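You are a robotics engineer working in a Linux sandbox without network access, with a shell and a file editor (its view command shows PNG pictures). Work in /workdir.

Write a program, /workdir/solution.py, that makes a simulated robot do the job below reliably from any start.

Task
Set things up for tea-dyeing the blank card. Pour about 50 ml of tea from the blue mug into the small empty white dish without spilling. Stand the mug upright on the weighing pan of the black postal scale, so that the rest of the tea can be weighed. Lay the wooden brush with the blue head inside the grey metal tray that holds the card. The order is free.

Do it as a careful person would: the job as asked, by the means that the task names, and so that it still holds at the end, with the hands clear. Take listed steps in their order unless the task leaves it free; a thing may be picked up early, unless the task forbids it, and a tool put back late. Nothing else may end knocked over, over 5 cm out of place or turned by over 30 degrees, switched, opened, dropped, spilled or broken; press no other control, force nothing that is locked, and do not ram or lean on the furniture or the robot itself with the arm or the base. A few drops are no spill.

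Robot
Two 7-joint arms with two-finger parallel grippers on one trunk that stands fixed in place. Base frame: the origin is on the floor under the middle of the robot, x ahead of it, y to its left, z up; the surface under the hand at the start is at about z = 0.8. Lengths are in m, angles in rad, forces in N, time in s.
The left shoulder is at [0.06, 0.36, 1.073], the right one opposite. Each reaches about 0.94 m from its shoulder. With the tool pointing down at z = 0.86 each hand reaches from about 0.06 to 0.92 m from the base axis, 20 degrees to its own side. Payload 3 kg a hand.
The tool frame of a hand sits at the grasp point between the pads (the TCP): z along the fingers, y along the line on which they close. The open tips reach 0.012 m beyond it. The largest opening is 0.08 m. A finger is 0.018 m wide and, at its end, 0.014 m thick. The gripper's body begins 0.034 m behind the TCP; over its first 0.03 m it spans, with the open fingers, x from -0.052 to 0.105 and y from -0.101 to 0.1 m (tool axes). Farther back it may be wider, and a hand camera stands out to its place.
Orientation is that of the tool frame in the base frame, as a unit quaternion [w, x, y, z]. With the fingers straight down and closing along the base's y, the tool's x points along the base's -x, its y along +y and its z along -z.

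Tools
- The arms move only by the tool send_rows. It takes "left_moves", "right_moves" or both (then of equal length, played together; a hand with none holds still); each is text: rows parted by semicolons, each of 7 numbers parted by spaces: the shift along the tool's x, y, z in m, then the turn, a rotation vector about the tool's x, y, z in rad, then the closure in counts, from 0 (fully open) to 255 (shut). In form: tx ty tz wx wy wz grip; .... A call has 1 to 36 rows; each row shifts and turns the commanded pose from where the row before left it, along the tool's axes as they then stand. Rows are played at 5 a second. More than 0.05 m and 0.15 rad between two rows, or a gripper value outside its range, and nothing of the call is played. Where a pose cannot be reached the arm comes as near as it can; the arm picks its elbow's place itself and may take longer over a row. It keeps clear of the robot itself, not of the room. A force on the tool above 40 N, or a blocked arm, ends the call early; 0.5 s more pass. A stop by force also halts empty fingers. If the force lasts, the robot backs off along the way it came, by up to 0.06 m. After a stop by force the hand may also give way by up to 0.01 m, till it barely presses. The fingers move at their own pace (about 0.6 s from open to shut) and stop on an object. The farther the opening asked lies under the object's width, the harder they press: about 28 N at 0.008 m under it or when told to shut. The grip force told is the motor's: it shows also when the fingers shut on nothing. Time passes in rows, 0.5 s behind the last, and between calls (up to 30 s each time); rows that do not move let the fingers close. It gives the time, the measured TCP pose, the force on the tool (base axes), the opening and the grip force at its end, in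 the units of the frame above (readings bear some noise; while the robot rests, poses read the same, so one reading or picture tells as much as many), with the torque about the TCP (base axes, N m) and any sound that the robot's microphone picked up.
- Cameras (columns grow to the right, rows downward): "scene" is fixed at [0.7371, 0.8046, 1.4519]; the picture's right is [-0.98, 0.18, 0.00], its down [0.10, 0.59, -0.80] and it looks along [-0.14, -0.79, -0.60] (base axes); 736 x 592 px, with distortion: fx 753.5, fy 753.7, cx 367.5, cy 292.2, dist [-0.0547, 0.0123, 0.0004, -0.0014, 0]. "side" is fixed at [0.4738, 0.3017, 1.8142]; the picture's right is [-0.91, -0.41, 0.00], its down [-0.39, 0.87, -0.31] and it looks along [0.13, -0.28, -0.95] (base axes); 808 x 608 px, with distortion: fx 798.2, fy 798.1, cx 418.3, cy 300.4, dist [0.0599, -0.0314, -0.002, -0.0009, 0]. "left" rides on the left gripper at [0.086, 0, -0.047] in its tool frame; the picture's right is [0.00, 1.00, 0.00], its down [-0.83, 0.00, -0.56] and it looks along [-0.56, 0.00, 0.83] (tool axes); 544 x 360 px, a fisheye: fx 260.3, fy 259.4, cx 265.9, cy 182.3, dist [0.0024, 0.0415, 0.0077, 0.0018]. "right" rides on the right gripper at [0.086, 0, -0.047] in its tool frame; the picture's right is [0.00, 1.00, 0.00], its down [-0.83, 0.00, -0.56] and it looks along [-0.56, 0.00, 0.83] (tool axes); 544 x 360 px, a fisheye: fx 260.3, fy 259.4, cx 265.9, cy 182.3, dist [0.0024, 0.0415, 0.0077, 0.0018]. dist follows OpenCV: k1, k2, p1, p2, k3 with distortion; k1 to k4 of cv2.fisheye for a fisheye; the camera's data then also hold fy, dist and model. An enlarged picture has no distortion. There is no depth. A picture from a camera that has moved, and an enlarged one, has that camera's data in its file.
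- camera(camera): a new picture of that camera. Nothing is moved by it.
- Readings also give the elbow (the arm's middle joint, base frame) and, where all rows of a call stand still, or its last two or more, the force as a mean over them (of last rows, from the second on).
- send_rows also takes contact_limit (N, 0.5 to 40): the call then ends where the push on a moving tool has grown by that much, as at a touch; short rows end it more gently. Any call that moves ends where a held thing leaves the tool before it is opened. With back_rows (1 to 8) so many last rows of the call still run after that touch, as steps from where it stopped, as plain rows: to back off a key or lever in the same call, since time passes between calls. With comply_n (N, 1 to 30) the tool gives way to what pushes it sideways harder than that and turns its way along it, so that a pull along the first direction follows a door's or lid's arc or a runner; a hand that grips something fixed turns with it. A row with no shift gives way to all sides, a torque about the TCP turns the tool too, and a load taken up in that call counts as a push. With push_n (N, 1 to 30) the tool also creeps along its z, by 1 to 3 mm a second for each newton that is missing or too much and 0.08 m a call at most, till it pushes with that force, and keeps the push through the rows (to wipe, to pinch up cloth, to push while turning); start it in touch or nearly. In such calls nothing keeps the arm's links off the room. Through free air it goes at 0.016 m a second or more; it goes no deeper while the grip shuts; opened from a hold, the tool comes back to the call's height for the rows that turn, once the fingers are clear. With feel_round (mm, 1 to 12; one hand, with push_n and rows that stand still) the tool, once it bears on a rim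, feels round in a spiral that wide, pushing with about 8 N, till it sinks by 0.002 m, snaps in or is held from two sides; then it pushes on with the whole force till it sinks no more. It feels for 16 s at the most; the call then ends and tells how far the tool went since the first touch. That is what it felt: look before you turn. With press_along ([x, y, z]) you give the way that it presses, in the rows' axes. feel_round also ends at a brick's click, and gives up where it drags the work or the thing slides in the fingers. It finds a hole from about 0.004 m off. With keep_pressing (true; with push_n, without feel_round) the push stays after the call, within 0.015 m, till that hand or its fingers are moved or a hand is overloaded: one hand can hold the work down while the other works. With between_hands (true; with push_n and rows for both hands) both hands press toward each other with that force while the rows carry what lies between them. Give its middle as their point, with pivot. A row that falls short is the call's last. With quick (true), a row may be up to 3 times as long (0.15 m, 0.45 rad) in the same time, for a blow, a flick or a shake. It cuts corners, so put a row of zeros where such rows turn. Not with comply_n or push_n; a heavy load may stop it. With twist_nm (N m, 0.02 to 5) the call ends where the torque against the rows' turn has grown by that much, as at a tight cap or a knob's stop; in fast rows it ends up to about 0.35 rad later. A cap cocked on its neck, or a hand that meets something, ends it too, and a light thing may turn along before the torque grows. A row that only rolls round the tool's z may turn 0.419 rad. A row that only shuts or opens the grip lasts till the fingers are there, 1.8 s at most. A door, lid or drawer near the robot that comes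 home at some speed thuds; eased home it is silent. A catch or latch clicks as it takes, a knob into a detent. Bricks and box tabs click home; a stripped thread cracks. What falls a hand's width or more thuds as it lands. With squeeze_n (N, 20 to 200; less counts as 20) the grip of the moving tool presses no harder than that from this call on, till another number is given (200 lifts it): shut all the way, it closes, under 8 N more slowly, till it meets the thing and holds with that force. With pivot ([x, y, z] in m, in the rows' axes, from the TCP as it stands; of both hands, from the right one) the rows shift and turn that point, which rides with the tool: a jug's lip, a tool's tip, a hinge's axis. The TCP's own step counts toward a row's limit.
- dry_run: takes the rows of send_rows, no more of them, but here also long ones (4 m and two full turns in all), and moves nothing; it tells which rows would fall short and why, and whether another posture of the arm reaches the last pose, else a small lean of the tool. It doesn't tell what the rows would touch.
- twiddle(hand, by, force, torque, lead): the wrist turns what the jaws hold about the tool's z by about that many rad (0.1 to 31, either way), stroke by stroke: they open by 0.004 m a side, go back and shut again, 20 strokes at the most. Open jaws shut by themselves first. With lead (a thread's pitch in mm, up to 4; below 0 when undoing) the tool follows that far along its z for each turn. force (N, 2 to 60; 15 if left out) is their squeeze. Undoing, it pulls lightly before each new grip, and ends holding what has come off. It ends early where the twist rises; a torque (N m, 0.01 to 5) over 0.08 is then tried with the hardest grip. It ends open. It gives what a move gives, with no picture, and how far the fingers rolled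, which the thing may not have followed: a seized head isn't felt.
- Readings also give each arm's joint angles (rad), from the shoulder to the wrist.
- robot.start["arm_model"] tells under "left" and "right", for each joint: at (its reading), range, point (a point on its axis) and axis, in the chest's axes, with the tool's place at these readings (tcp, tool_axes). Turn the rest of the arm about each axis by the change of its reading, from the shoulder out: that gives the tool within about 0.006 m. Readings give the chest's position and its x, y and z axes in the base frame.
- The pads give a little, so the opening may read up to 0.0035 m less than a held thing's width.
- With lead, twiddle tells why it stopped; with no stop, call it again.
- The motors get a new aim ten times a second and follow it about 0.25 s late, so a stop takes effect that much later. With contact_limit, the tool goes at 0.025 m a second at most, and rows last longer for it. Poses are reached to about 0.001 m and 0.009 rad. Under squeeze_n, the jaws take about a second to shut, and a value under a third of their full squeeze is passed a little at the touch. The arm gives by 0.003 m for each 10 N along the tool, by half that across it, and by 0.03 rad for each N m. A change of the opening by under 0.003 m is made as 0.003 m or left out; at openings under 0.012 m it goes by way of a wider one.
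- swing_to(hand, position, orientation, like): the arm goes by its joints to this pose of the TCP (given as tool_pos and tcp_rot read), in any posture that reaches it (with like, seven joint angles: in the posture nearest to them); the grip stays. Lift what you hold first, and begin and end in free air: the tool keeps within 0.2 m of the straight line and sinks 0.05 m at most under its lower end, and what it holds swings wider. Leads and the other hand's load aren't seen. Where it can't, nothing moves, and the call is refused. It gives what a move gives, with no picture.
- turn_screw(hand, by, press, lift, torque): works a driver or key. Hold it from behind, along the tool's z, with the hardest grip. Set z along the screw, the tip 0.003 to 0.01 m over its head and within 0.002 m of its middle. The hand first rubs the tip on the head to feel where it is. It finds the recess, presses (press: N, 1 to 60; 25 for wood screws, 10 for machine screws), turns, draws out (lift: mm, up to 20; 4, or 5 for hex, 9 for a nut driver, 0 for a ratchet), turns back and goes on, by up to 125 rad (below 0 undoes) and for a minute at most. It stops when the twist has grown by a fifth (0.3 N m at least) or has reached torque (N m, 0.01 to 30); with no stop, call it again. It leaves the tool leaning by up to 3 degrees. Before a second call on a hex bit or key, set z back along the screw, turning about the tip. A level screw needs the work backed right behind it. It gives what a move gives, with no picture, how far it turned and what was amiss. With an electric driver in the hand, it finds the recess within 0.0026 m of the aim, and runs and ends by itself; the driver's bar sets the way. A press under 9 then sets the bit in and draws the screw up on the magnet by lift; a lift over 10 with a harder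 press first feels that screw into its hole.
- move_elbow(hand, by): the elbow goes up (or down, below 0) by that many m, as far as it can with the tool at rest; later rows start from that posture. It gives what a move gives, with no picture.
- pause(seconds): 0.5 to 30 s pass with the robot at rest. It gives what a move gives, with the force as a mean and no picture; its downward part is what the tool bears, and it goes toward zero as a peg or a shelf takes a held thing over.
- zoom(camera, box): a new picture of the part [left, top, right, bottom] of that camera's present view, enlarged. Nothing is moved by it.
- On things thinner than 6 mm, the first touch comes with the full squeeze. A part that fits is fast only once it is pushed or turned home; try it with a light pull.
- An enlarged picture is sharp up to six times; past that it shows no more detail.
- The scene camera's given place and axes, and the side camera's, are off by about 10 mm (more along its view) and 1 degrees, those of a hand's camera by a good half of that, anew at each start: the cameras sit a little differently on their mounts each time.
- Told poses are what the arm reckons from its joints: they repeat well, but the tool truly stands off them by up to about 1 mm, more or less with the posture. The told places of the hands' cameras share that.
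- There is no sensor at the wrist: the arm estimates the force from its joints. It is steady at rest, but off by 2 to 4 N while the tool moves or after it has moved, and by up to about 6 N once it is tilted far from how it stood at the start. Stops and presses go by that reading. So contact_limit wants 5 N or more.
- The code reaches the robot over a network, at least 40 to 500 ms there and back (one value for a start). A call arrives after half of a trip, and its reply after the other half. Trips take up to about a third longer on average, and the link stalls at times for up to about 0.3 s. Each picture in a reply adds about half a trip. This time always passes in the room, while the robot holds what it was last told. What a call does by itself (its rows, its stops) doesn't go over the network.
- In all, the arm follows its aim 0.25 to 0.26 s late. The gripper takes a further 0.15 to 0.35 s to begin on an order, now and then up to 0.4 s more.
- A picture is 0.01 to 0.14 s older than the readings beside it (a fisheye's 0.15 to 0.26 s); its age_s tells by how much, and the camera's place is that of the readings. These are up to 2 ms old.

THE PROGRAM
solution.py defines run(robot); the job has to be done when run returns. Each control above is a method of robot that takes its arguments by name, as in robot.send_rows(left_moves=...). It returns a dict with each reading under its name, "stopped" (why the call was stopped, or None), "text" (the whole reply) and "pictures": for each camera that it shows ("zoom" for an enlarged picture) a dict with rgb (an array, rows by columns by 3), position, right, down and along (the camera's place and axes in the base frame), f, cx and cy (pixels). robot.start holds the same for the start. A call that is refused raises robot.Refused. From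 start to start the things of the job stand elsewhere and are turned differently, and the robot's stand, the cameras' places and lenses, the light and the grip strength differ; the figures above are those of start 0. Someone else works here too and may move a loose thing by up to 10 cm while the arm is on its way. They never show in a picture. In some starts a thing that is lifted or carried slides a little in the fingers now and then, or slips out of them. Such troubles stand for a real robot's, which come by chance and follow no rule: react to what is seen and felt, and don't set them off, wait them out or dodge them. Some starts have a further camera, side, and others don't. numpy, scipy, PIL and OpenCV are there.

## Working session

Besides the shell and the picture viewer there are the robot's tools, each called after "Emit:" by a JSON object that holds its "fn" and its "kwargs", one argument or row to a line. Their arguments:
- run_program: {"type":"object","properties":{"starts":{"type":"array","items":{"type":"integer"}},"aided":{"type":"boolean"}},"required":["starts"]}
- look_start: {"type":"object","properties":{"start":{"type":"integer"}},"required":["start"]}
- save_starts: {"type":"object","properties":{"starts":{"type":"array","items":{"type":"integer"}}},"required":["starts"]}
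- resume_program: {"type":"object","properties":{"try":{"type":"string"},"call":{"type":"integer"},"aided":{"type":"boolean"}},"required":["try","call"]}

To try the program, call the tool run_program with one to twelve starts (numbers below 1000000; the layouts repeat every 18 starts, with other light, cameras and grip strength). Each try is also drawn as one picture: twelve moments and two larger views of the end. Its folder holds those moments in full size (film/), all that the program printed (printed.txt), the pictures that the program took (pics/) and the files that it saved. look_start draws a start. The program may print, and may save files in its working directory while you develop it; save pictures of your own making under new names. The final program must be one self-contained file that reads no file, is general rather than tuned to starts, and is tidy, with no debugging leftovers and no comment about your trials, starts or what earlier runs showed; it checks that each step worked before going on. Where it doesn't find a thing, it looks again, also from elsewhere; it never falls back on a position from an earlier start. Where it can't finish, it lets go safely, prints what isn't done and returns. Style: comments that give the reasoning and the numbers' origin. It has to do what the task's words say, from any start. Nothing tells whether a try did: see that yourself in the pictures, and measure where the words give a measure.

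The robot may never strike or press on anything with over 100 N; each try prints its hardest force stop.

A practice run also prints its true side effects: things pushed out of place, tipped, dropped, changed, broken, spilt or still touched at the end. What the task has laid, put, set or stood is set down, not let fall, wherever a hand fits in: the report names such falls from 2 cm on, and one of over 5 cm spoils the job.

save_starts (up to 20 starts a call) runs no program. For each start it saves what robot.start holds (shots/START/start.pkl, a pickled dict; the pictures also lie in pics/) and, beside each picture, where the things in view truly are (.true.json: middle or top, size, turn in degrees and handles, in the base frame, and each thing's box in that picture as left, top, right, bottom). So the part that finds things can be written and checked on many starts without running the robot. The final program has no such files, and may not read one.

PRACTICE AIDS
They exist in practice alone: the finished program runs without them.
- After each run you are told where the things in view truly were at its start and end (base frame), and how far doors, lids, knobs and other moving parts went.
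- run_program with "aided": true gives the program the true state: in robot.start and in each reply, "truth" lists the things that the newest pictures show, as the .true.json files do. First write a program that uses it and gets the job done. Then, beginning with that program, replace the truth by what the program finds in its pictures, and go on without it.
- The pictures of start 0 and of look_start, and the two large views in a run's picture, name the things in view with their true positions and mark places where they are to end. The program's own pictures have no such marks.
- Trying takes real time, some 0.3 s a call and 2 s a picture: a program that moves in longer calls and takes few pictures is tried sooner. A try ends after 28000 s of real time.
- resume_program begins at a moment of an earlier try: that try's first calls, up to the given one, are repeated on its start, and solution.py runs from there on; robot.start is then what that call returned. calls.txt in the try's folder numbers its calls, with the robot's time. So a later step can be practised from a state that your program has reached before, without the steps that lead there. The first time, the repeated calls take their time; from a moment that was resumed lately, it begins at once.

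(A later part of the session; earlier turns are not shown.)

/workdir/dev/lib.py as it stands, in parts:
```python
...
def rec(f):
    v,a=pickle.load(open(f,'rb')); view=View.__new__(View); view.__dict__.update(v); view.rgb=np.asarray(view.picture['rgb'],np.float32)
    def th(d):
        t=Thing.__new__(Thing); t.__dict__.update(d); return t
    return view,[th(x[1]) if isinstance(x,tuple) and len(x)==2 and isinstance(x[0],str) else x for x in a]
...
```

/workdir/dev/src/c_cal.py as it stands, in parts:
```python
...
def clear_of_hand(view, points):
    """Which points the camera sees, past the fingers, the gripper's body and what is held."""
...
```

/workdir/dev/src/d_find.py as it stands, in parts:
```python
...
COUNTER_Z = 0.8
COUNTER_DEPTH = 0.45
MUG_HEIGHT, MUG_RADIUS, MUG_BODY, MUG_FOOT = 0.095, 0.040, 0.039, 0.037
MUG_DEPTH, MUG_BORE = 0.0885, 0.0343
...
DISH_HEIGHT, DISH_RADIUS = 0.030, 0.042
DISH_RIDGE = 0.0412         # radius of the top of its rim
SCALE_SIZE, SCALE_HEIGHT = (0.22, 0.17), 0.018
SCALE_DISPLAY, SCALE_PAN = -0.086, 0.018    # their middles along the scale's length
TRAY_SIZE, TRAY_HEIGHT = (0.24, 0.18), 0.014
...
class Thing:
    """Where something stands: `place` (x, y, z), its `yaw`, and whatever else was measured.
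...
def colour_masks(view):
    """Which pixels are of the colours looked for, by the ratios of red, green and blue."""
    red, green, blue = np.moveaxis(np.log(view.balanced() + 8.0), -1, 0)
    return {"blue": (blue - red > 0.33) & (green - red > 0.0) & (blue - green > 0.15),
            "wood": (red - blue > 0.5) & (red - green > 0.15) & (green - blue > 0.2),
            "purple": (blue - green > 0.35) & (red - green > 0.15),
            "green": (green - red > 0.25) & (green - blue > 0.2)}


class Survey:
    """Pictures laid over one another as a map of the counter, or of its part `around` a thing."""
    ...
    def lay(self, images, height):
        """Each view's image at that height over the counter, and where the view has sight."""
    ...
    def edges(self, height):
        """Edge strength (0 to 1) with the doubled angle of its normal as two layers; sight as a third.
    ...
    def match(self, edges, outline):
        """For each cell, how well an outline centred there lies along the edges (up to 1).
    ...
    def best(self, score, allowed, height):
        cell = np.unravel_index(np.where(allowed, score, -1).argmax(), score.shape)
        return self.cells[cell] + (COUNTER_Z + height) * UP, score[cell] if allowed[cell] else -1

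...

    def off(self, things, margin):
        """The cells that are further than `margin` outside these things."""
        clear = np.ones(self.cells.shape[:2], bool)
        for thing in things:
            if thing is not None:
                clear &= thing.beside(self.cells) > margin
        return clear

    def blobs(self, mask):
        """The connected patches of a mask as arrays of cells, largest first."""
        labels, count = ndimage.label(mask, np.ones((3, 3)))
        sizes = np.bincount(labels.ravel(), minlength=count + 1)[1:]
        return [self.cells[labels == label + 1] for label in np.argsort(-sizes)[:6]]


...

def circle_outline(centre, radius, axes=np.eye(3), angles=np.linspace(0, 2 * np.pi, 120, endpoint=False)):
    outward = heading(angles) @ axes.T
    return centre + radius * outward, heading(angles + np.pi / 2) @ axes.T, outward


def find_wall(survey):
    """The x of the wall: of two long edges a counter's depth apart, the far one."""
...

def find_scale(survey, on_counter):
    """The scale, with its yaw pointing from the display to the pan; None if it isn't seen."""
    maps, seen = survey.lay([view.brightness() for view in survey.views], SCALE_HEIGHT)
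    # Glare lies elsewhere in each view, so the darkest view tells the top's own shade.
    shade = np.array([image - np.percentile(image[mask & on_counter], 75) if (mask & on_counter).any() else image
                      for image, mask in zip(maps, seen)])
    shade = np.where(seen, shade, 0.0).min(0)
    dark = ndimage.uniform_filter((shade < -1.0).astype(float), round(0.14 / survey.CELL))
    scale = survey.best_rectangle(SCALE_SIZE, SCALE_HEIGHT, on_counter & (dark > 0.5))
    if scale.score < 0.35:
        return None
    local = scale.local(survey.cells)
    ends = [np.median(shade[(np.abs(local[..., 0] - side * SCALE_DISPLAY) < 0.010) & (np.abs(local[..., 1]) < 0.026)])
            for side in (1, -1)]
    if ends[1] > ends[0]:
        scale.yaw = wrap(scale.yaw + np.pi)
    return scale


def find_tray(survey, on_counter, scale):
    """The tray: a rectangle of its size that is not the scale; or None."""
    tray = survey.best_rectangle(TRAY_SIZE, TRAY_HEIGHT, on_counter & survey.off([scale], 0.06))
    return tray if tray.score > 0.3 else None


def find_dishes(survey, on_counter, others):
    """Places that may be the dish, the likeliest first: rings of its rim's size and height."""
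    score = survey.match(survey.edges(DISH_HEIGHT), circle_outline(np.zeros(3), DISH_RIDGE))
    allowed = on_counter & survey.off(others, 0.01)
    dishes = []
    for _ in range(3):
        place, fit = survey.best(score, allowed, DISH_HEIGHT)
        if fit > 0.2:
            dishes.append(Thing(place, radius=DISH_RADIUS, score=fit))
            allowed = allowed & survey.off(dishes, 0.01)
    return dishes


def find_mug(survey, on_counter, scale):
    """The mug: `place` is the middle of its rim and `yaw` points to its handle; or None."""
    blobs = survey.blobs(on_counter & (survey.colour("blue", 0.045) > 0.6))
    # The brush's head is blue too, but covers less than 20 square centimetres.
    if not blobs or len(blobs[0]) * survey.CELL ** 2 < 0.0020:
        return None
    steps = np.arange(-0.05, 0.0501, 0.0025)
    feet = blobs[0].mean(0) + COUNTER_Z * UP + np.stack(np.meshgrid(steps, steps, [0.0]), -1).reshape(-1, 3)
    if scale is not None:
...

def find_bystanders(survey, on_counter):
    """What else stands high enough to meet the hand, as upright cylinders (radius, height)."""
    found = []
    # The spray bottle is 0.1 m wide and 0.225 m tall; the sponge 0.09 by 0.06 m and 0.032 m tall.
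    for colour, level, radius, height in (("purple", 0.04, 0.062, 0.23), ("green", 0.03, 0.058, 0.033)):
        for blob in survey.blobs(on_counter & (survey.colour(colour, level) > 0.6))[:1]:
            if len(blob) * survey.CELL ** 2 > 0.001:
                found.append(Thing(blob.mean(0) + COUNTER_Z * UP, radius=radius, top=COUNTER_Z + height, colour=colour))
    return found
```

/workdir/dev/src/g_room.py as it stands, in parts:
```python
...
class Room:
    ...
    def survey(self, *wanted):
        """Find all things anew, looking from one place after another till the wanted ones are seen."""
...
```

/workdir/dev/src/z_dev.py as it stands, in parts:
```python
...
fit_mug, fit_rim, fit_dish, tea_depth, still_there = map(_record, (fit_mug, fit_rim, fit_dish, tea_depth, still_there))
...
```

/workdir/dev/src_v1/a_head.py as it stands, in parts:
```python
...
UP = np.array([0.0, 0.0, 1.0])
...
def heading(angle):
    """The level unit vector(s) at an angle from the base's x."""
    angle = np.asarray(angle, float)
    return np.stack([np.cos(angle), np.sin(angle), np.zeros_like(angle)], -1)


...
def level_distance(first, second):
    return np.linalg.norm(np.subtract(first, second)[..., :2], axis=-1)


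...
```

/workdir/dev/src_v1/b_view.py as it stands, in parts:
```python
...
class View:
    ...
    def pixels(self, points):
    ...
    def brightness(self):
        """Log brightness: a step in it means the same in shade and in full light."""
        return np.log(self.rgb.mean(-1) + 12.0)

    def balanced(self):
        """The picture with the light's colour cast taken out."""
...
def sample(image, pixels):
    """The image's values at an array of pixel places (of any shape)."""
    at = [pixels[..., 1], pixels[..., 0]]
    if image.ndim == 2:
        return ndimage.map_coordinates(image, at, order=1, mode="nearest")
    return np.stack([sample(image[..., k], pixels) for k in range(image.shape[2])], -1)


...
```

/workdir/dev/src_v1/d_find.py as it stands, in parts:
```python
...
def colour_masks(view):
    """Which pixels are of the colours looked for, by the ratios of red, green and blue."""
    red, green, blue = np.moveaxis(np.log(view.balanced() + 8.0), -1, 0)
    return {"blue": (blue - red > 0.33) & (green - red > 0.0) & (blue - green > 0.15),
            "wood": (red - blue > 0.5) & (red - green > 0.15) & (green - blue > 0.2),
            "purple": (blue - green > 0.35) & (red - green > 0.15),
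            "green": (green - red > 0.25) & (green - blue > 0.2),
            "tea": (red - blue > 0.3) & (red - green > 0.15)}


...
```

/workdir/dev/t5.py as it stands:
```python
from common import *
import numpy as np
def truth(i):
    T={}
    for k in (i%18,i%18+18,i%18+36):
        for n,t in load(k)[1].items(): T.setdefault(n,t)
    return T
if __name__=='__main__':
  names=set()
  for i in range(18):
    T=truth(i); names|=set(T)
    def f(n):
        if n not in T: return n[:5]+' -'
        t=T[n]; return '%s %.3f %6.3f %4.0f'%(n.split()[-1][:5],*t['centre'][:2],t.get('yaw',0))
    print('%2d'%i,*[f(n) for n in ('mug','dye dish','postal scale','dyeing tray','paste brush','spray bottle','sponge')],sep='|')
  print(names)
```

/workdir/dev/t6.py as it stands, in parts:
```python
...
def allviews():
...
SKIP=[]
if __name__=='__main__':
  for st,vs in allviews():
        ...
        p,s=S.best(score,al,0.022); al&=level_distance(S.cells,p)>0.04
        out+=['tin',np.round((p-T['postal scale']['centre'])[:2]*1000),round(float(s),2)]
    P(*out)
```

```bash
cd /workdir/dev; cat > t7.py <<'E'
from t6 import *
def feats(S,p,r,h):
    E=S.edges(h); pts,_,out=circle_outline(p,r); c=((pts[:,:2]-S.cells[0,0,:2])/S.CELL)[:,::-1]
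    d=(out[:,0]+1j*out[:,1])**2
    v=sample(E[0],c)*d.real+sample(E[1],c)*d.imag
    sec=np.sort(v.reshape(8,-1).mean(1))
    ins=level_distance(S.cells,p)<r-0.005; ring=(level_distance(S.cells,p)>r+0.02)&(level_distance(S.cells,p)<r+0.05)
    br=[];ch=[]
    for view in S.views:
        P3=S.cells[ins]+(COUNTER_Z+h)*UP; ok=clear_of_hand(view,P3)
        if ok.mean()<0.7: continue
        L=np.log(sample(view.balanced(),view.pixels(P3[ok]))+12); P4=S.cells[ring]+COUNTER_Z*UP; ok=clear_of_hand(view,P4)
        ref=np.percentile(np.log(sample(view.balanced(),view.pixels(P4[ok]))+12).mean(-1),75)
        br.append(np.percentile(L.mean(-1),[5,50])-ref); ch.append(np.percentile(np.ptp(L,axis=-1),90))
    return '%.2f lo2 %.2f lo4 %.2f'%(v.mean(),sec[:2].mean(),sec[:4].mean())+(' br %.2f %.2f ch %.2f'%(*np.mean(br,0),np.mean(ch)) if br else '')
if __name__=='__main__':
  for st,vs in allviews():
    T=truth(st); S=Survey(vs); wall=find_wall(S); on=(S.cells[...,0]<wall+0.004)&(S.cells[...,0]>wall-0.45)
    sc=find_scale(S,on); tr=find_tray(S,on,sc); mug=find_mug(S,on,sc); by=find_bystanders(S,on)
    ds=find_dishes(S,on,[sc,tr,mug,*by])
    P(st,*[feats(S,d.place,DISH_RIDGE,DISH_HEIGHT) for d in ds],sep=' | ')
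    score=S.match(S.edges(0.022),circle_outline(np.zeros(3),0.035)); al=on&S.off([sc,tr,mug,ds[0],*by],0.01); o=[]
    for k in range(3):
        p,s=S.best(score,al,0.022); al&=level_distance(S.cells,p)>0.04
        o.append(('T ' if level_distance(p,np.add(T['postal scale']['centre'],(.23,.08,0)))<0.02 else '')+feats(S,p,0.035,0.022))
    P('    ',*o,sep=' | ')
E
python3 t7.py
```

```text
2 | 0.65 lo2 0.46 lo4 0.56 br -0.31 -0.10 ch 0.04 | 0.42 lo2 0.30 lo4 0.33 br -0.48 0.02 ch 0.04 | 0.41 lo2 0.13 lo4 0.27 br -1.00 -0.27 ch 0.11
     | T 0.59 lo2 0.34 lo4 0.44 br -0.06 0.05 ch 0.04 | 0.38 lo2 0.03 lo4 0.19 br -0.96 -0.30 ch 0.08 | 0.30 lo2 -0.08 lo4 0.12 br -0.86 -0.27 ch 0.38
23 | 0.48 lo2 0.31 lo4 0.36 br -0.60 -0.34 ch 0.09 | 0.46 lo2 0.18 lo4 0.27 br -1.01 -0.31 ch 0.08 | 0.33 lo2 0.13 lo4 0.19 br -0.38 -0.07 ch 0.04
     | T 0.52 lo2 0.35 lo4 0.41 br -0.12 -0.05 ch 0.04 | 0.36 lo2 0.07 lo4 0.17 br -1.00 -0.47 ch 0.06 | 0.30 lo2 -0.11 lo4 0.05 br 0.11 0.31 ch 0.11
3 | 0.59 lo2 0.47 lo4 0.50 br -0.69 -0.20 ch 0.07 | 0.41 lo2 -0.06 lo4 0.17 br -1.06 -0.30 ch 0.08 | 0.31 lo2 0.24 lo4 0.26 br -0.42 -0.03 ch 0.04
     | T 0.55 lo2 0.37 lo4 0.42 br -0.07 0.01 ch 0.04 | 0.31 lo2 -0.17 lo4 0.04 br -0.57 -0.21 ch 0.11 | 0.42 lo2 0.12 lo4 0.21 br -1.02 -0.43 ch 0.08
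4 | 0.64 lo2 0.49 lo4 0.52 br -0.30 -0.03 ch 0.05 | 0.49 lo2 0.01 lo4 0.21 br -1.06 -0.33 ch 0.10 | 0.36 lo2 0.29 lo4 0.32 br -0.54 -0.04 ch 0.04
     | T 0.57 lo2 0.38 lo4 0.42 br -0.11 -0.02 ch 0.04 | 0.50 lo2 0.17 lo4 0.28 br -1.02 -0.55 ch 0.09 | 0.36 lo2 -0.10 lo4 0.14 br -0.94 -0.27 ch 0.37
1805 | 0.60 lo2 0.43 lo4 0.47 br -0.66 -0.30 ch 0.06 | 0.52 lo2 0.18 lo4 0.26 br -1.01 -0.34 ch 0.10 | 0.39 lo2 0.29 lo4 0.33 br -0.63 -0.05 ch 0.04
     | T 0.55 lo2 0.39 lo4 0.43 br -0.09 0.00 ch 0.04 | 0.50 lo2 0.24 lo4 0.28 br -0.98 -0.51 ch 0.06 | 0.36 lo2 -0.05 lo4 0.18 br -0.97 -0.39 ch 0.38
1806 | 0.54 lo2 0.29 lo4 0.34 br -0.16 -0.00 ch 0.03 | 0.44 lo2 0.03 lo4 0.20 br -1.00 -0.36 ch 0.08 | 0.32 lo2 0.14 lo4 0.19 br -0.89 -0.23 ch 0.34
     | T 0.51 lo2 0.17 lo4 0.29 br -0.03 0.01 ch 0.04 | 0.29 lo2 -0.15 lo4 0.02 br -0.62 -0.21 ch 0.12 | 0.44 lo2 0.09 lo4 0.19 br -0.97 -0.58 ch 0.07
1807 | 0.65 lo2 0.55 lo4 0.57 br -0.55 -0.19 ch 0.05 | 0.47 lo2 0.04 lo4 0.22 br -1.11 -0.32 ch 0.10 | 0.38 lo2 0.19 lo4 0.25 br -0.44 -0.01 ch 0.03
     | T 0.67 lo2 0.54 lo4 0.57 br -0.00 0.03 ch 0.03 | 0.38 lo2 -0.04 lo4 0.09 br -1.06 -0.57 ch 0.06 | 0.38 lo2 -0.03 lo4 0.19 br -1.22 -0.37 ch 0.48
1808 | 0.67 lo2 0.54 lo4 0.59 br -0.50 -0.14 ch 0.07 | 0.45 lo2 0.13 lo4 0.24 br -1.01 -0.36 ch 0.12 | 0.29 lo2 0.01 lo4 0.10 br -0.51 -0.24 ch 0.13
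     | T 0.45 lo2 0.15 lo4 0.26 br -0.43 -0.25 ch 0.21 | 0.24 lo2 -0.14 lo4 0.05 br -0.72 -0.24 ch 0.14 | 0.35 lo2 0.14 lo4 0.19 br -1.02 -0.52 ch 0.10
1809 | 0.58 lo2 0.53 lo4 0.54 br -0.61 -0.24 ch 0.08 | 0.43 lo2 0.07 lo4 0.21 br -1.01 -0.27 ch 0.09 | 0.35 lo2 0.07 lo4 0.10 br -0.41 -0.19 ch 0.06
     | T 0.59 lo2 0.43 lo4 0.48 br -0.04 0.03 ch 0.03 | 0.21 lo2 -0.15 lo4 -0.00 br -0.46 -0.20 ch 0.12 | 0.34 lo2 -0.12 lo4 0.14 br -1.11 0.00 ch 0.31
1810 | 0.62 lo2 0.50 lo4 0.53 br -0.73 -0.40 ch 0.09 | 0.46 lo2 0.18 lo4 0.27 br -1.20 -0.36 ch 0.10 | 0.41 lo2 0.34 lo4 0.36 br -0.60 -0.02 ch 0.04
     | T 0.58 lo2 0.44 lo4 0.48 br -0.05 0.01 ch 0.04 | 0.43 lo2 0.16 lo4 0.29 br -1.19 -0.43 ch 0.08 | 0.31 lo2 -0.03 lo4 0.09 br -1.09 -0.05 ch 0.48
1811 | 0.55 lo2 0.43 lo4 0.46 br -0.37 -0.09 ch 0.03 | 0.47 lo2 0.07 lo4 0.20 br -1.03 -0.34 ch 0.08 | 0.32 lo2 0.01 lo4 0.09 br -0.48 -0.27 ch 0.10
     | T 0.56 lo2 0.31 lo4 0.42 br -0.04 0.03 ch 0.03 | 0.36 lo2 0.06 lo4 0.18 br -0.99 -0.44 ch 0.06 | 0.34 lo2 0.15 lo4 0.20 br -1.15 -0.34 ch 0.43
1806 | 0.54 lo2 0.30 lo4 0.35 br -0.16 -0.00 ch 0.03 | 0.43 lo2 0.01 lo4 0.20 br -0.99 -0.35 ch 0.08 | 0.32 lo2 0.04 lo4 0.15 br -0.89 -0.23 ch 0.34
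     | T 0.51 lo2 0.18 lo4 0.29 br -0.03 0.01 ch 0.04 | 0.45 lo2 0.13 lo4 0.24 br -0.96 -0.59 ch 0.06 | 0.27 lo2 -0.20 lo4 -0.02 br -0.61 -0.23 ch 0.12
38 | 0.49 lo2 0.36 lo4 0.41 br -0.19 -0.03 ch 0.05 | 0.44 lo2 0.02 lo4 0.20 br -0.89 -0.29 ch 0.08 | 0.39 lo2 0.23 lo4 0.26 br -0.35 -0.01 ch 0.04
     | T 0.63 lo2 0.32 lo4 0.48 br -0.03 0.02 ch 0.04 | 0.37 lo2 -0.06 lo4 0.17 br -0.94 0.00 ch 0.17 | 0.37 lo2 0.16 lo4 0.21 br -0.89 -0.45 ch 0.08
```

```bash
cd /workdir/dev; cat > t7.py <<'E'
from t6 import *
import matplotlib; matplotlib.use('Agg'); import matplotlib.pyplot as plt
fig,ax=plt.subplots(2,2,figsize=(11,6))
for st,vs in allviews():
    T=truth(st); S=Survey(vs); w=T['sponge']['centre'][0]+0.34
    middle=np.abs(S.ys-0.05)<0.35
    lines=S.edges(0.0)[0][:,middle].mean(1)
    maps,seen=S.lay([v.brightness() for v in vs],0.0)
    b=np.array([np.nanmedian(np.where(s,m,np.nan)[:,middle],1) for m,s in zip(maps[:2],seen[:2])]); b=np.nanmean(b,0)
    for k,c in enumerate((w-0.45,w)):
        m=np.abs(S.xs-c)<0.04
        ax[0,k].plot((S.xs[m]-c)*1000,lines[m]); ax[1,k].plot((S.xs[m]-c)*1000,b[m]-b[m][20 if k else 30])
plt.tight_layout(); plt.savefig('m.png',dpi=80)
E
python3 t7.py 2>&1 | grep -v -i warn | tail -5
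```

```text
Traceback (most recent call last):
  File "/workdir/dev/t7.py", line 2, in <module>
    import matplotlib; matplotlib.use('Agg'); import matplotlib.pyplot as plt
    ^^^^^^^^^^^^^^^^^
ModuleNotFoundError: No module named 'matplotlib'
```

View /workdir/dev/m.png

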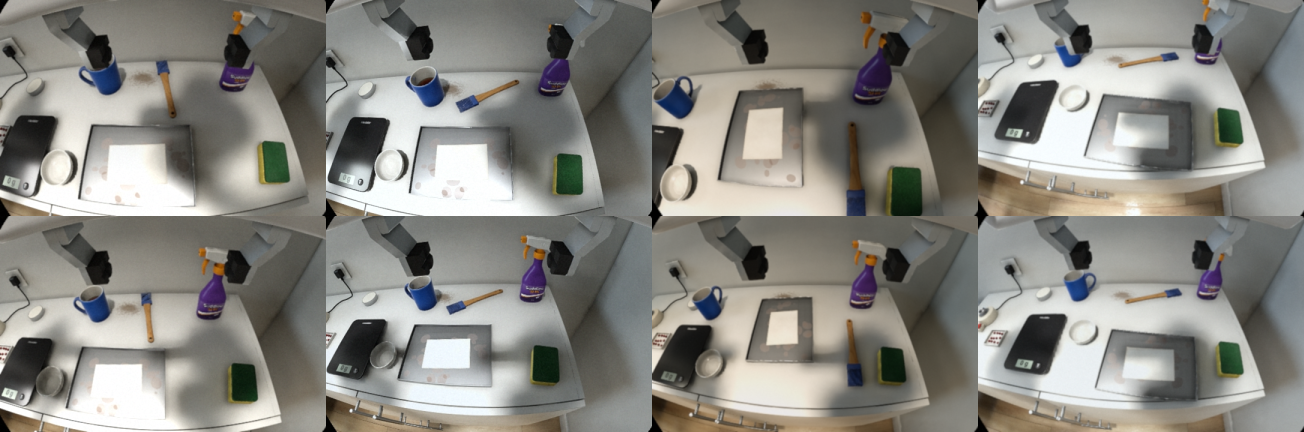

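```bash
cd /workdir/dev; cat > t7.py <<'E'
from t6 import *
P('     ',*['%3d'%k for k in range(-20,26,2)],'|',*['%3d'%k for k in range(-20,26,2)])
for st,vs in allviews():
    T=truth(st); S=Survey(vs); w=T['sponge']['centre'][0]+0.34
    middle=np.abs(S.ys-0.05)<0.35
    lines=S.edges(0.0)[0][:,middle].mean(1)
    P('%5d'%st,*['%3d'%(100*np.interp(w-0.45+k/1000,S.xs,lines)) for k in range(-20,26,2)],'|',*['%3d'%(100*np.interp(w+k/1000,S.xs,lines)) for k in range(-20,26,2)])
E
python3 t7.py 2>&1
```

```text
      -20 -18 -16 -14 -12 -10  -8  -6  -4  -2   0   2   4   6   8  10  12  14  16  18  20  22  24 | -20 -18 -16 -14 -12 -10  -8  -6  -4  -2   0   2   4   6   8  10  12  14  16  18  20  22  24
    2  35  39  35  29  25  23  22  29  50  71  75  52  17   3   6  16  38  67  79  78  79  63  30 |  -2  -1  -1   0   0   0   1   1   1   2   2   7  19  34  47  53  49  39  29  20  16  14  15
   23   1   5   7   6   2   1  17  42  61  70  59  37  21   7   4  19  40  49  57  68  57  42  30 |  -2  -2  -2  -2  -2  -2  -2  -1   4  14  24  29  31  30  29  31  39  43  37  24  17  18  20
    3  15  16  18  18  16  20  35  62  77  67  37   9   0   1  12  41  73  79  72  71  56  29  14 |  -2  -2  -2   0   3  10  17  25  33  41  47  50  53  49  33  17  16  18  17  16  17  20  23
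    4  27  27  25  23  20  19  24  40  61  73  62  31   7   2   9  24  54  78  79  74  69  47  24 |  -1   0   0   0   2   2   2   4  12  24  37  49  53  51  47  44  34  18  12  14  17  20  21
 1805  15  16  14  13  13  18  39  62  78  81  64  32   6   1  12  37  63  79  82  79  73  53  30 |  -1   0  -1  -1  -1   0   0   1   6  13  22  30  41  50  50  42  35  28  19  15  17  18  19
 1806  35  33  27  22  19  20  29  46  66  67  45  17   2   3  11  30  57  77  81  73  61  39  21 |  -3  -2  -1  -1  -1  -2  -1   0   6  16  27  40  53  57  49  39  28  17  13  14  13  13  15
 1807  25  22  22  23  23  19  17  26  52  75  69  36   8  -2  -2   8  37  69  84  87  82  55  18 |   1   3   4   4   4   5   6   4   1   1  10  29  50  62  63  52  33  18  15  16  15  15  16
 1808  25  23  21  18  15  14  19  32  61  78  68  34   5  -3   0  15  51  83  88  84  79  58  26 |  -1   0   1   4   6   8   8   7   6   8  19  41  63  76  77  64  40  24  23  25  25  25  26
 1809   7   7   5   5   8  15  24  33  49  69  80  68  37  11   0   0  13  46  73  79  83  78  58 |  -1  -1  -1  -1   0   0   0   0   1   1   2   4   9  18  31  46  59  61  53  39  30  27  22
 1810  25  17   7   1   0   3  15  35  56  75  80  58  23   3   0  12  38  64  73  74  72  61  38 |   0   0   2   5   7   9  10  10  13  21  32  44  54  58  53  48  48  40  27  24  28  29  28
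 1811  11   9   8   8   9  10  16  39  67  82  72  41  12   1   0  13  44  74  82  79  74  52  27 |   5   6   6   4   4   5   4   4   7  18  36  56  69  68  53  34  24  24  22  17  13  10  11
 1806  34  33  27  22  18  19  29  46  66  68  46  17   2   2  11  30  56  77  81  73  62  40  21 |  -3  -2  -1  -1  -1  -1  -1   0   6  15  25  38  52  58  52  39  27  17  14  14  14  14  15
   38  21  19  19  19  20  21  26  40  61  74  63  35  11   4   7  23  54  77  77  72  67  47  22 |  -1   0   0   0  -1  -2   0   5  15  25  37  47  52  49  38  25  14   8   9  12  13  12  12
```

```bash
cd /workdir/dev; python3 - <<'E'
import re
p='src/d_find.py'; s=open(p).read()
s=s.replace('''COUNTER_DEPTH = 0.45
''','''COUNTER_DEPTH = 0.45
''')
s=s.replace('''DISH_RIDGE = 0.0412         # radius of the top of its rim
''','''DISH_RIDGE = 0.0412         # radius of the top of its rim
TIN_HEIGHT, TIN_RADIUS = 0.022, 0.035
''')
s=s.replace('''            "green": (green - red > 0.25) & (green - blue > 0.2)}''','''            "green": (green - red > 0.25) & (green - blue > 0.2),
            "red": (red - green > 0.6) & (np.abs(green - blue) < 0.3)}''')
old=s[s.index('    def off(self, things, margin):'):s.index('    def blobs(')]
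s=s.replace(old,'''    def rings(self, radius, height):
        """For each cell, how well the worse half of a ring round it lies along the edges.

        A corner or a handle fits a part of a ring; only a round thing fits it on all sides.
        """
        edges = self.edges(height)
        arcs = np.linspace(0, 2 * np.pi, 120, endpoint=False).reshape(8, -1)
        scores = [self.match(edges, circle_outline(np.zeros(3), radius, arc)) for arc in arcs]
        return np.sort(scores, 0)[:4].mean(0)

'''+old)
old=s[s.index('def circle_outline('):s.index('def find_scale(')]
s=s.replace(old,'''def circle_outline(centre, radius, angles=np.linspace(0, 2 * np.pi, 120, endpoint=False)):
    return centre + radius * heading(angles), heading(angles + np.pi / 2), heading(angles)


def find_wall(survey):
    """The x of the wall, erring to the near side."""
    middle = np.abs(survey.ys - 0.05) < 0.35
    lines = np.sqrt(np.clip(survey.edges(0.0)[0][:, middle].mean(1), 0, None))
    # Three long edges: the foot of the wall, and the counter's front 0.44 and 0.458 m before it.
    score = sum(np.interp(survey.xs - before, survey.xs, lines, left=0.0) for before in (0.0, 0.44, 0.458))
    return survey.xs[score.argmax()] - 0.006


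''')
old=s[s.index('def find_dishes('):s.index('def find_mug(')]
s=s.replace(old,'''def find_dish_and_tin(survey, on_counter, others):
    """The dish and the paste tin, or None for either. Both are pale rings, told apart by size and height."""
    kinds = ((DISH_RIDGE, DISH_HEIGHT), (TIN_RADIUS, TIN_HEIGHT))
    scores = [survey.rings(*kind) for kind in kinds]
    allowed, found = on_counter & survey.off(others, 0.01), []
    for (radius, height), score, rival in zip(kinds, scores, scores[::-1]):
        place, fit = survey.best(score, allowed & (score > ndimage.maximum_filter(rival, 25)), height)
        found.append(Thing(place, radius=radius, score=fit) if fit > 0.3 else None)
    return found


''')
old=s[s.index('def find_bystanders('):]
s=s.replace(old,'''def find_bystanders(survey, on_counter):
    """What else could be in the way of a hand or its load, by name, as upright cylinders."""
    found = {}
    # The spray bottle is 0.1 m wide and 0.225 m tall; the sponge 0.09 by 0.06 m and 0.032 m tall;
    # the tray of red wax pellets 0.09 by 0.07 m and 0.012 m tall.
    for name, colour, levels, radius, height in (("bottle", "purple", (0.012, 0.11), 0.055, 0.23),
                                                 ("sponge", "green", (0.03,), 0.058, 0.033),
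                                                 ("pellets", "red", (0.008,), 0.06, 0.013)):
        shares = np.min([ndimage.maximum_filter(survey.colour(colour, level), 7) for level in levels], 0)
        for blob in survey.blobs(on_counter & (shares > 0.7))[:1]:
            if len(blob) * survey.CELL ** 2 > 0.001:
                found[name] = Thing(blob.mean(0) + COUNTER_Z * UP, radius=radius, top=COUNTER_Z + height)
    return found


''')
open(p,'w').write(s)
E
cat > t7.py <<'E'
from t6 import *
for st,vs in allviews():
  for use in (vs,vs[:2]):
    t=time.time(); T=truth(st); S=Survey(use); w=T['sponge']['centre'][0]+0.34; wall=find_wall(S); on=(S.cells[...,0]<wall+0.004)&(S.cells[...,0]>wall-0.45)
    sc=find_scale(S,on); tr=find_tray(S,on,sc); mug=find_mug(S,on,sc); by=find_bystanders(S,on)
    d,tin=find_dish_and_tin(S,on,[sc,tr,mug,*by.values()])
    def e(th,c): return None if th is None else '%s %s'%(np.round((th.place-c)[:2]*1000),round(float(getattr(th,'score',0)),2) or '')
    s0=np.array(T['postal scale']['centre'])
    P(st,'%.3f'%(wall-w),'dish',e(d,T['dye dish']['centre']),'tin',e(tin,s0+(.23,.08,0)),'bot',e(by.get('bottle'),T['spray bottle']['centre']),'sp',e(by.get('sponge'),T['sponge']['centre']),'pel',e(by.get('pellets'),T.get('wax pellet tray',{'centre':s0})['centre']),round(time.time()-t,1))
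E
python3 t7.py
```

```text
2 0.002 dish [1. 1.] 0.58 tin [1. 0.] 0.46 bot [ 17. -20.]  sp [3. 2.]  pel None 10.6
2 0.002 dish [-1.  1.] 0.54 tin [3. 2.] 0.52 bot [-1.  2.]  sp [3. 3.]  pel None 8.4
23 0.000 dish [0. 0.] 0.36 tin [ 0. -2.] 0.44 bot [ 6. -5.]  sp [-1.  2.]  pel None 9.7
23 0.002 dish [0. 0.] 0.44 tin [ 0. -2.] 0.45 bot [ 5. -4.]  sp [-1.  2.]  pel [-6.  6.]  8.5
3 -0.002 dish [-2.  2.] 0.52 tin [-6. -2.] 0.45 bot [ 18. -23.]  sp [-2.  2.]  pel [ 46. 142.]  10.3
3 -0.002 dish [-4.  0.] 0.49 tin [-10.  -4.] 0.43 bot [ 22. -25.]  sp [-3.  3.]  pel [ 45. 141.]  8.8
4 0.000 dish [ 0. -3.] 0.54 tin [-2. -7.] 0.46 bot [ 1. -5.]  sp [-2. -1.]  pel None 10.7
4 0.000 dish None tin [-264. -225.] 0.51 bot [ 27. -42.]  sp [-3. -1.]  pel None 9.5
1805 0.000 dish [-2. -2.] 0.51 tin [-4. -2.] 0.44 bot [ 1. -1.]  sp [2. 1.]  pel None 11.1
1805 0.000 dish [-2. -2.] 0.53 tin [-4. -2.] 0.49 bot [ 2. -2.]  sp [2. 0.]  pel None 9.0
1806 0.000 dish [-2.  0.] 0.36 tin [-4. -2.] 0.35 bot [ 19. -37.]  sp [-2. -0.]  pel [ 91. 414.]  10.3
1806 0.000 dish [-4.  0.] 0.32 tin [-6. -4.] 0.33 bot [ 18. -37.]  sp [-3.  0.]  pel [ 91. 413.]  8.5
1807 0.000 dish [0. 0.] 0.58 tin [-2. -2.] 0.62 bot [ 20. -23.]  sp [-0.  0.]  pel [-10.   7.]  9.8
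1807 0.000 dish [-2.  0.] 0.58 tin [-2. -2.] 0.62 bot [ 18. -25.]  sp [0. 0.]  pel [-9. 10.]  8.4
1808 0.000 dish [0. 1.] 0.6 tin [-2. -3.] 0.32 bot [ 27. -34.]  sp [-1.  2.]  pel None 10.1
1808 0.000 dish [-2.  1.] 0.62 tin [-70. 239.] 0.3 bot [ 23. -29.]  sp [-1.  2.]  pel [ 50. 144.]  8.2
1809 0.004 dish [2. 0.] 0.55 tin [2. 0.] 0.49 bot [ 26. -31.]  sp [1. 2.]  pel None 9.4
1809 0.004 dish [2. 0.] 0.42 tin [2. 2.] 0.46 bot [ 29. -24.]  sp [0. 2.]  pel None 8.4
1810 0.000 dish [ 0. -1.] 0.57 tin [-2. -1.] 0.49 bot [ 1. -3.]  sp [3. 0.]  pel None 10.1
1810 0.000 dish [ 0. -1.] 0.55 tin [-2. -1.] 0.5 bot [ 1. -5.]  sp [3. 0.]  pel [-12.   4.]  8.7
1811 0.000 dish [0. 0.] 0.48 tin [-2. -6.] 0.46 bot [ 17. -30.]  sp [-3.  1.]  pel None 10.0
1811 0.000 dish [-2. -2.] 0.52 tin [-4. -6.] 0.46 bot [ 22. -33.]  sp [-4.  1.]  pel None 8.6
1806 0.000 dish [-2.  0.] 0.37 tin [-4. -2.] 0.35 bot [ 19. -37.]  sp [-2. -0.]  pel [ 91. 414.]  10.2
1806 0.000 dish None tin [-264. -220.] 0.32 bot [ 19. -38.]  sp [-3.  0.]  pel None 9.1
38 0.000 dish [-3. -3.] 0.41 tin [-3. -8.] 0.5 bot [ 12. -26.]  sp [-3.  1.]  pel None 11.1
38 0.000 dish [-3. -3.] 0.36 tin [-1. -6.] 0.48 bot [ 10. -19.]  sp [-3.  1.]  pel None 8.9
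```

```bash
cd /workdir/dev; cat > t7.py <<'E'
from t6 import *
ims=[]
for R in sorted(glob.glob('/workdir/runs/015*'))+sorted(glob.glob('/workdir/runs/023*')):
    st=int(R.split('start')[1]); T=truth(st)
    fs=sorted(glob.glob(R+'/rec*fit_dish.pkl'),key=lambda f:int(re.findall(r'rec(\d+)',f)[0]))
    for v,a in [x for x in map(rec,fs) if not x[0].fisheye and not x[0].load][:3]:
        th=a[0]; o=[]
        for cell in (0.002,0.001):
            Survey.CELL=cell
            ppc=v.focal[0]*cell/np.linalg.norm(th.place-v.position)
            v.rgb=cv2.GaussianBlur(np.asarray(v.picture['rgb'],np.float32),(0,0),0.4*ppc)
            S=Survey([v],th,0.07); near=level_distance(S.cells,th.place)<0.015
            p,s=S.best(S.rings(DISH_RIDGE,DISH_HEIGHT),near,DISH_HEIGHT); p2,s2=S.best(S.rings(TIN_RADIUS,TIN_HEIGHT),near,TIN_HEIGHT)
            o+=[np.round((p-T['dye dish']['centre'])[:2]*1000),round(float(s),2),round(float(s2),2)]
        P(st,v.rgb.shape,round(ppc,1),*o)
        ims.append(cv2.resize(v.picture['rgb'],(150,150),interpolation=cv2.INTER_AREA))
ims=(ims+[ims[0]*0]*16)[:16]
cv2.imwrite('m.png',np.vstack([np.hstack(ims[:8]),np.hstack(ims[8:])])[...,::-1])
E
python3 t7.py
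```

```text
1805 (544, 544, 3) 3.5 [-2.  2.] 0.72 0.35 [-2.  1.] 0.76 0.28
1806 (544, 544, 3) 3.4 [-2.  0.] 0.62 0.56 [-2.  1.] 0.69 0.45
1806 (544, 544, 3) 3.4 [-2.  0.] 0.8 0.59 [0. 0.] 0.83 0.46
1806 (544, 544, 3) 2.6 [0. 0.] 0.78 0.6 [0. 0.] 0.84 0.43
1807 (544, 544, 3) 4.1 [0. 2.] 0.68 0.3 [-1.  0.] 0.78 0.27
1808 (544, 544, 3) 4.0 [0. 3.] 0.55 0.37 [0. 0.] 0.67 0.42
1809 (544, 544, 3) 4.3 [0. 2.] 0.62 0.39 [0. 1.] 0.71 0.37
1810 (544, 544, 3) 3.5 [-2.  1.] 0.65 0.41 [-1.  1.] 0.58 0.34
1811 (544, 544, 3) 3.9 [0. 2.] 0.61 0.64 [-1.  2.] 0.74 0.49
1806 (544, 544, 3) 3.4 [-2.  0.] 0.62 0.56 [-2.  1.] 0.69 0.46
1806 (544, 544, 3) 2.8 [170. 542.] 0.15 0.04 [172. 539.] 0.09 0.04
1806 (544, 544, 3) 3.2 [ 60. 388.] 0.26 0.24 [ 52. 389.] 0.24 0.28
38 (544, 544, 3) 3.8 [-1. -1.] 0.66 0.5 [-1.  0.] 0.76 0.4
```

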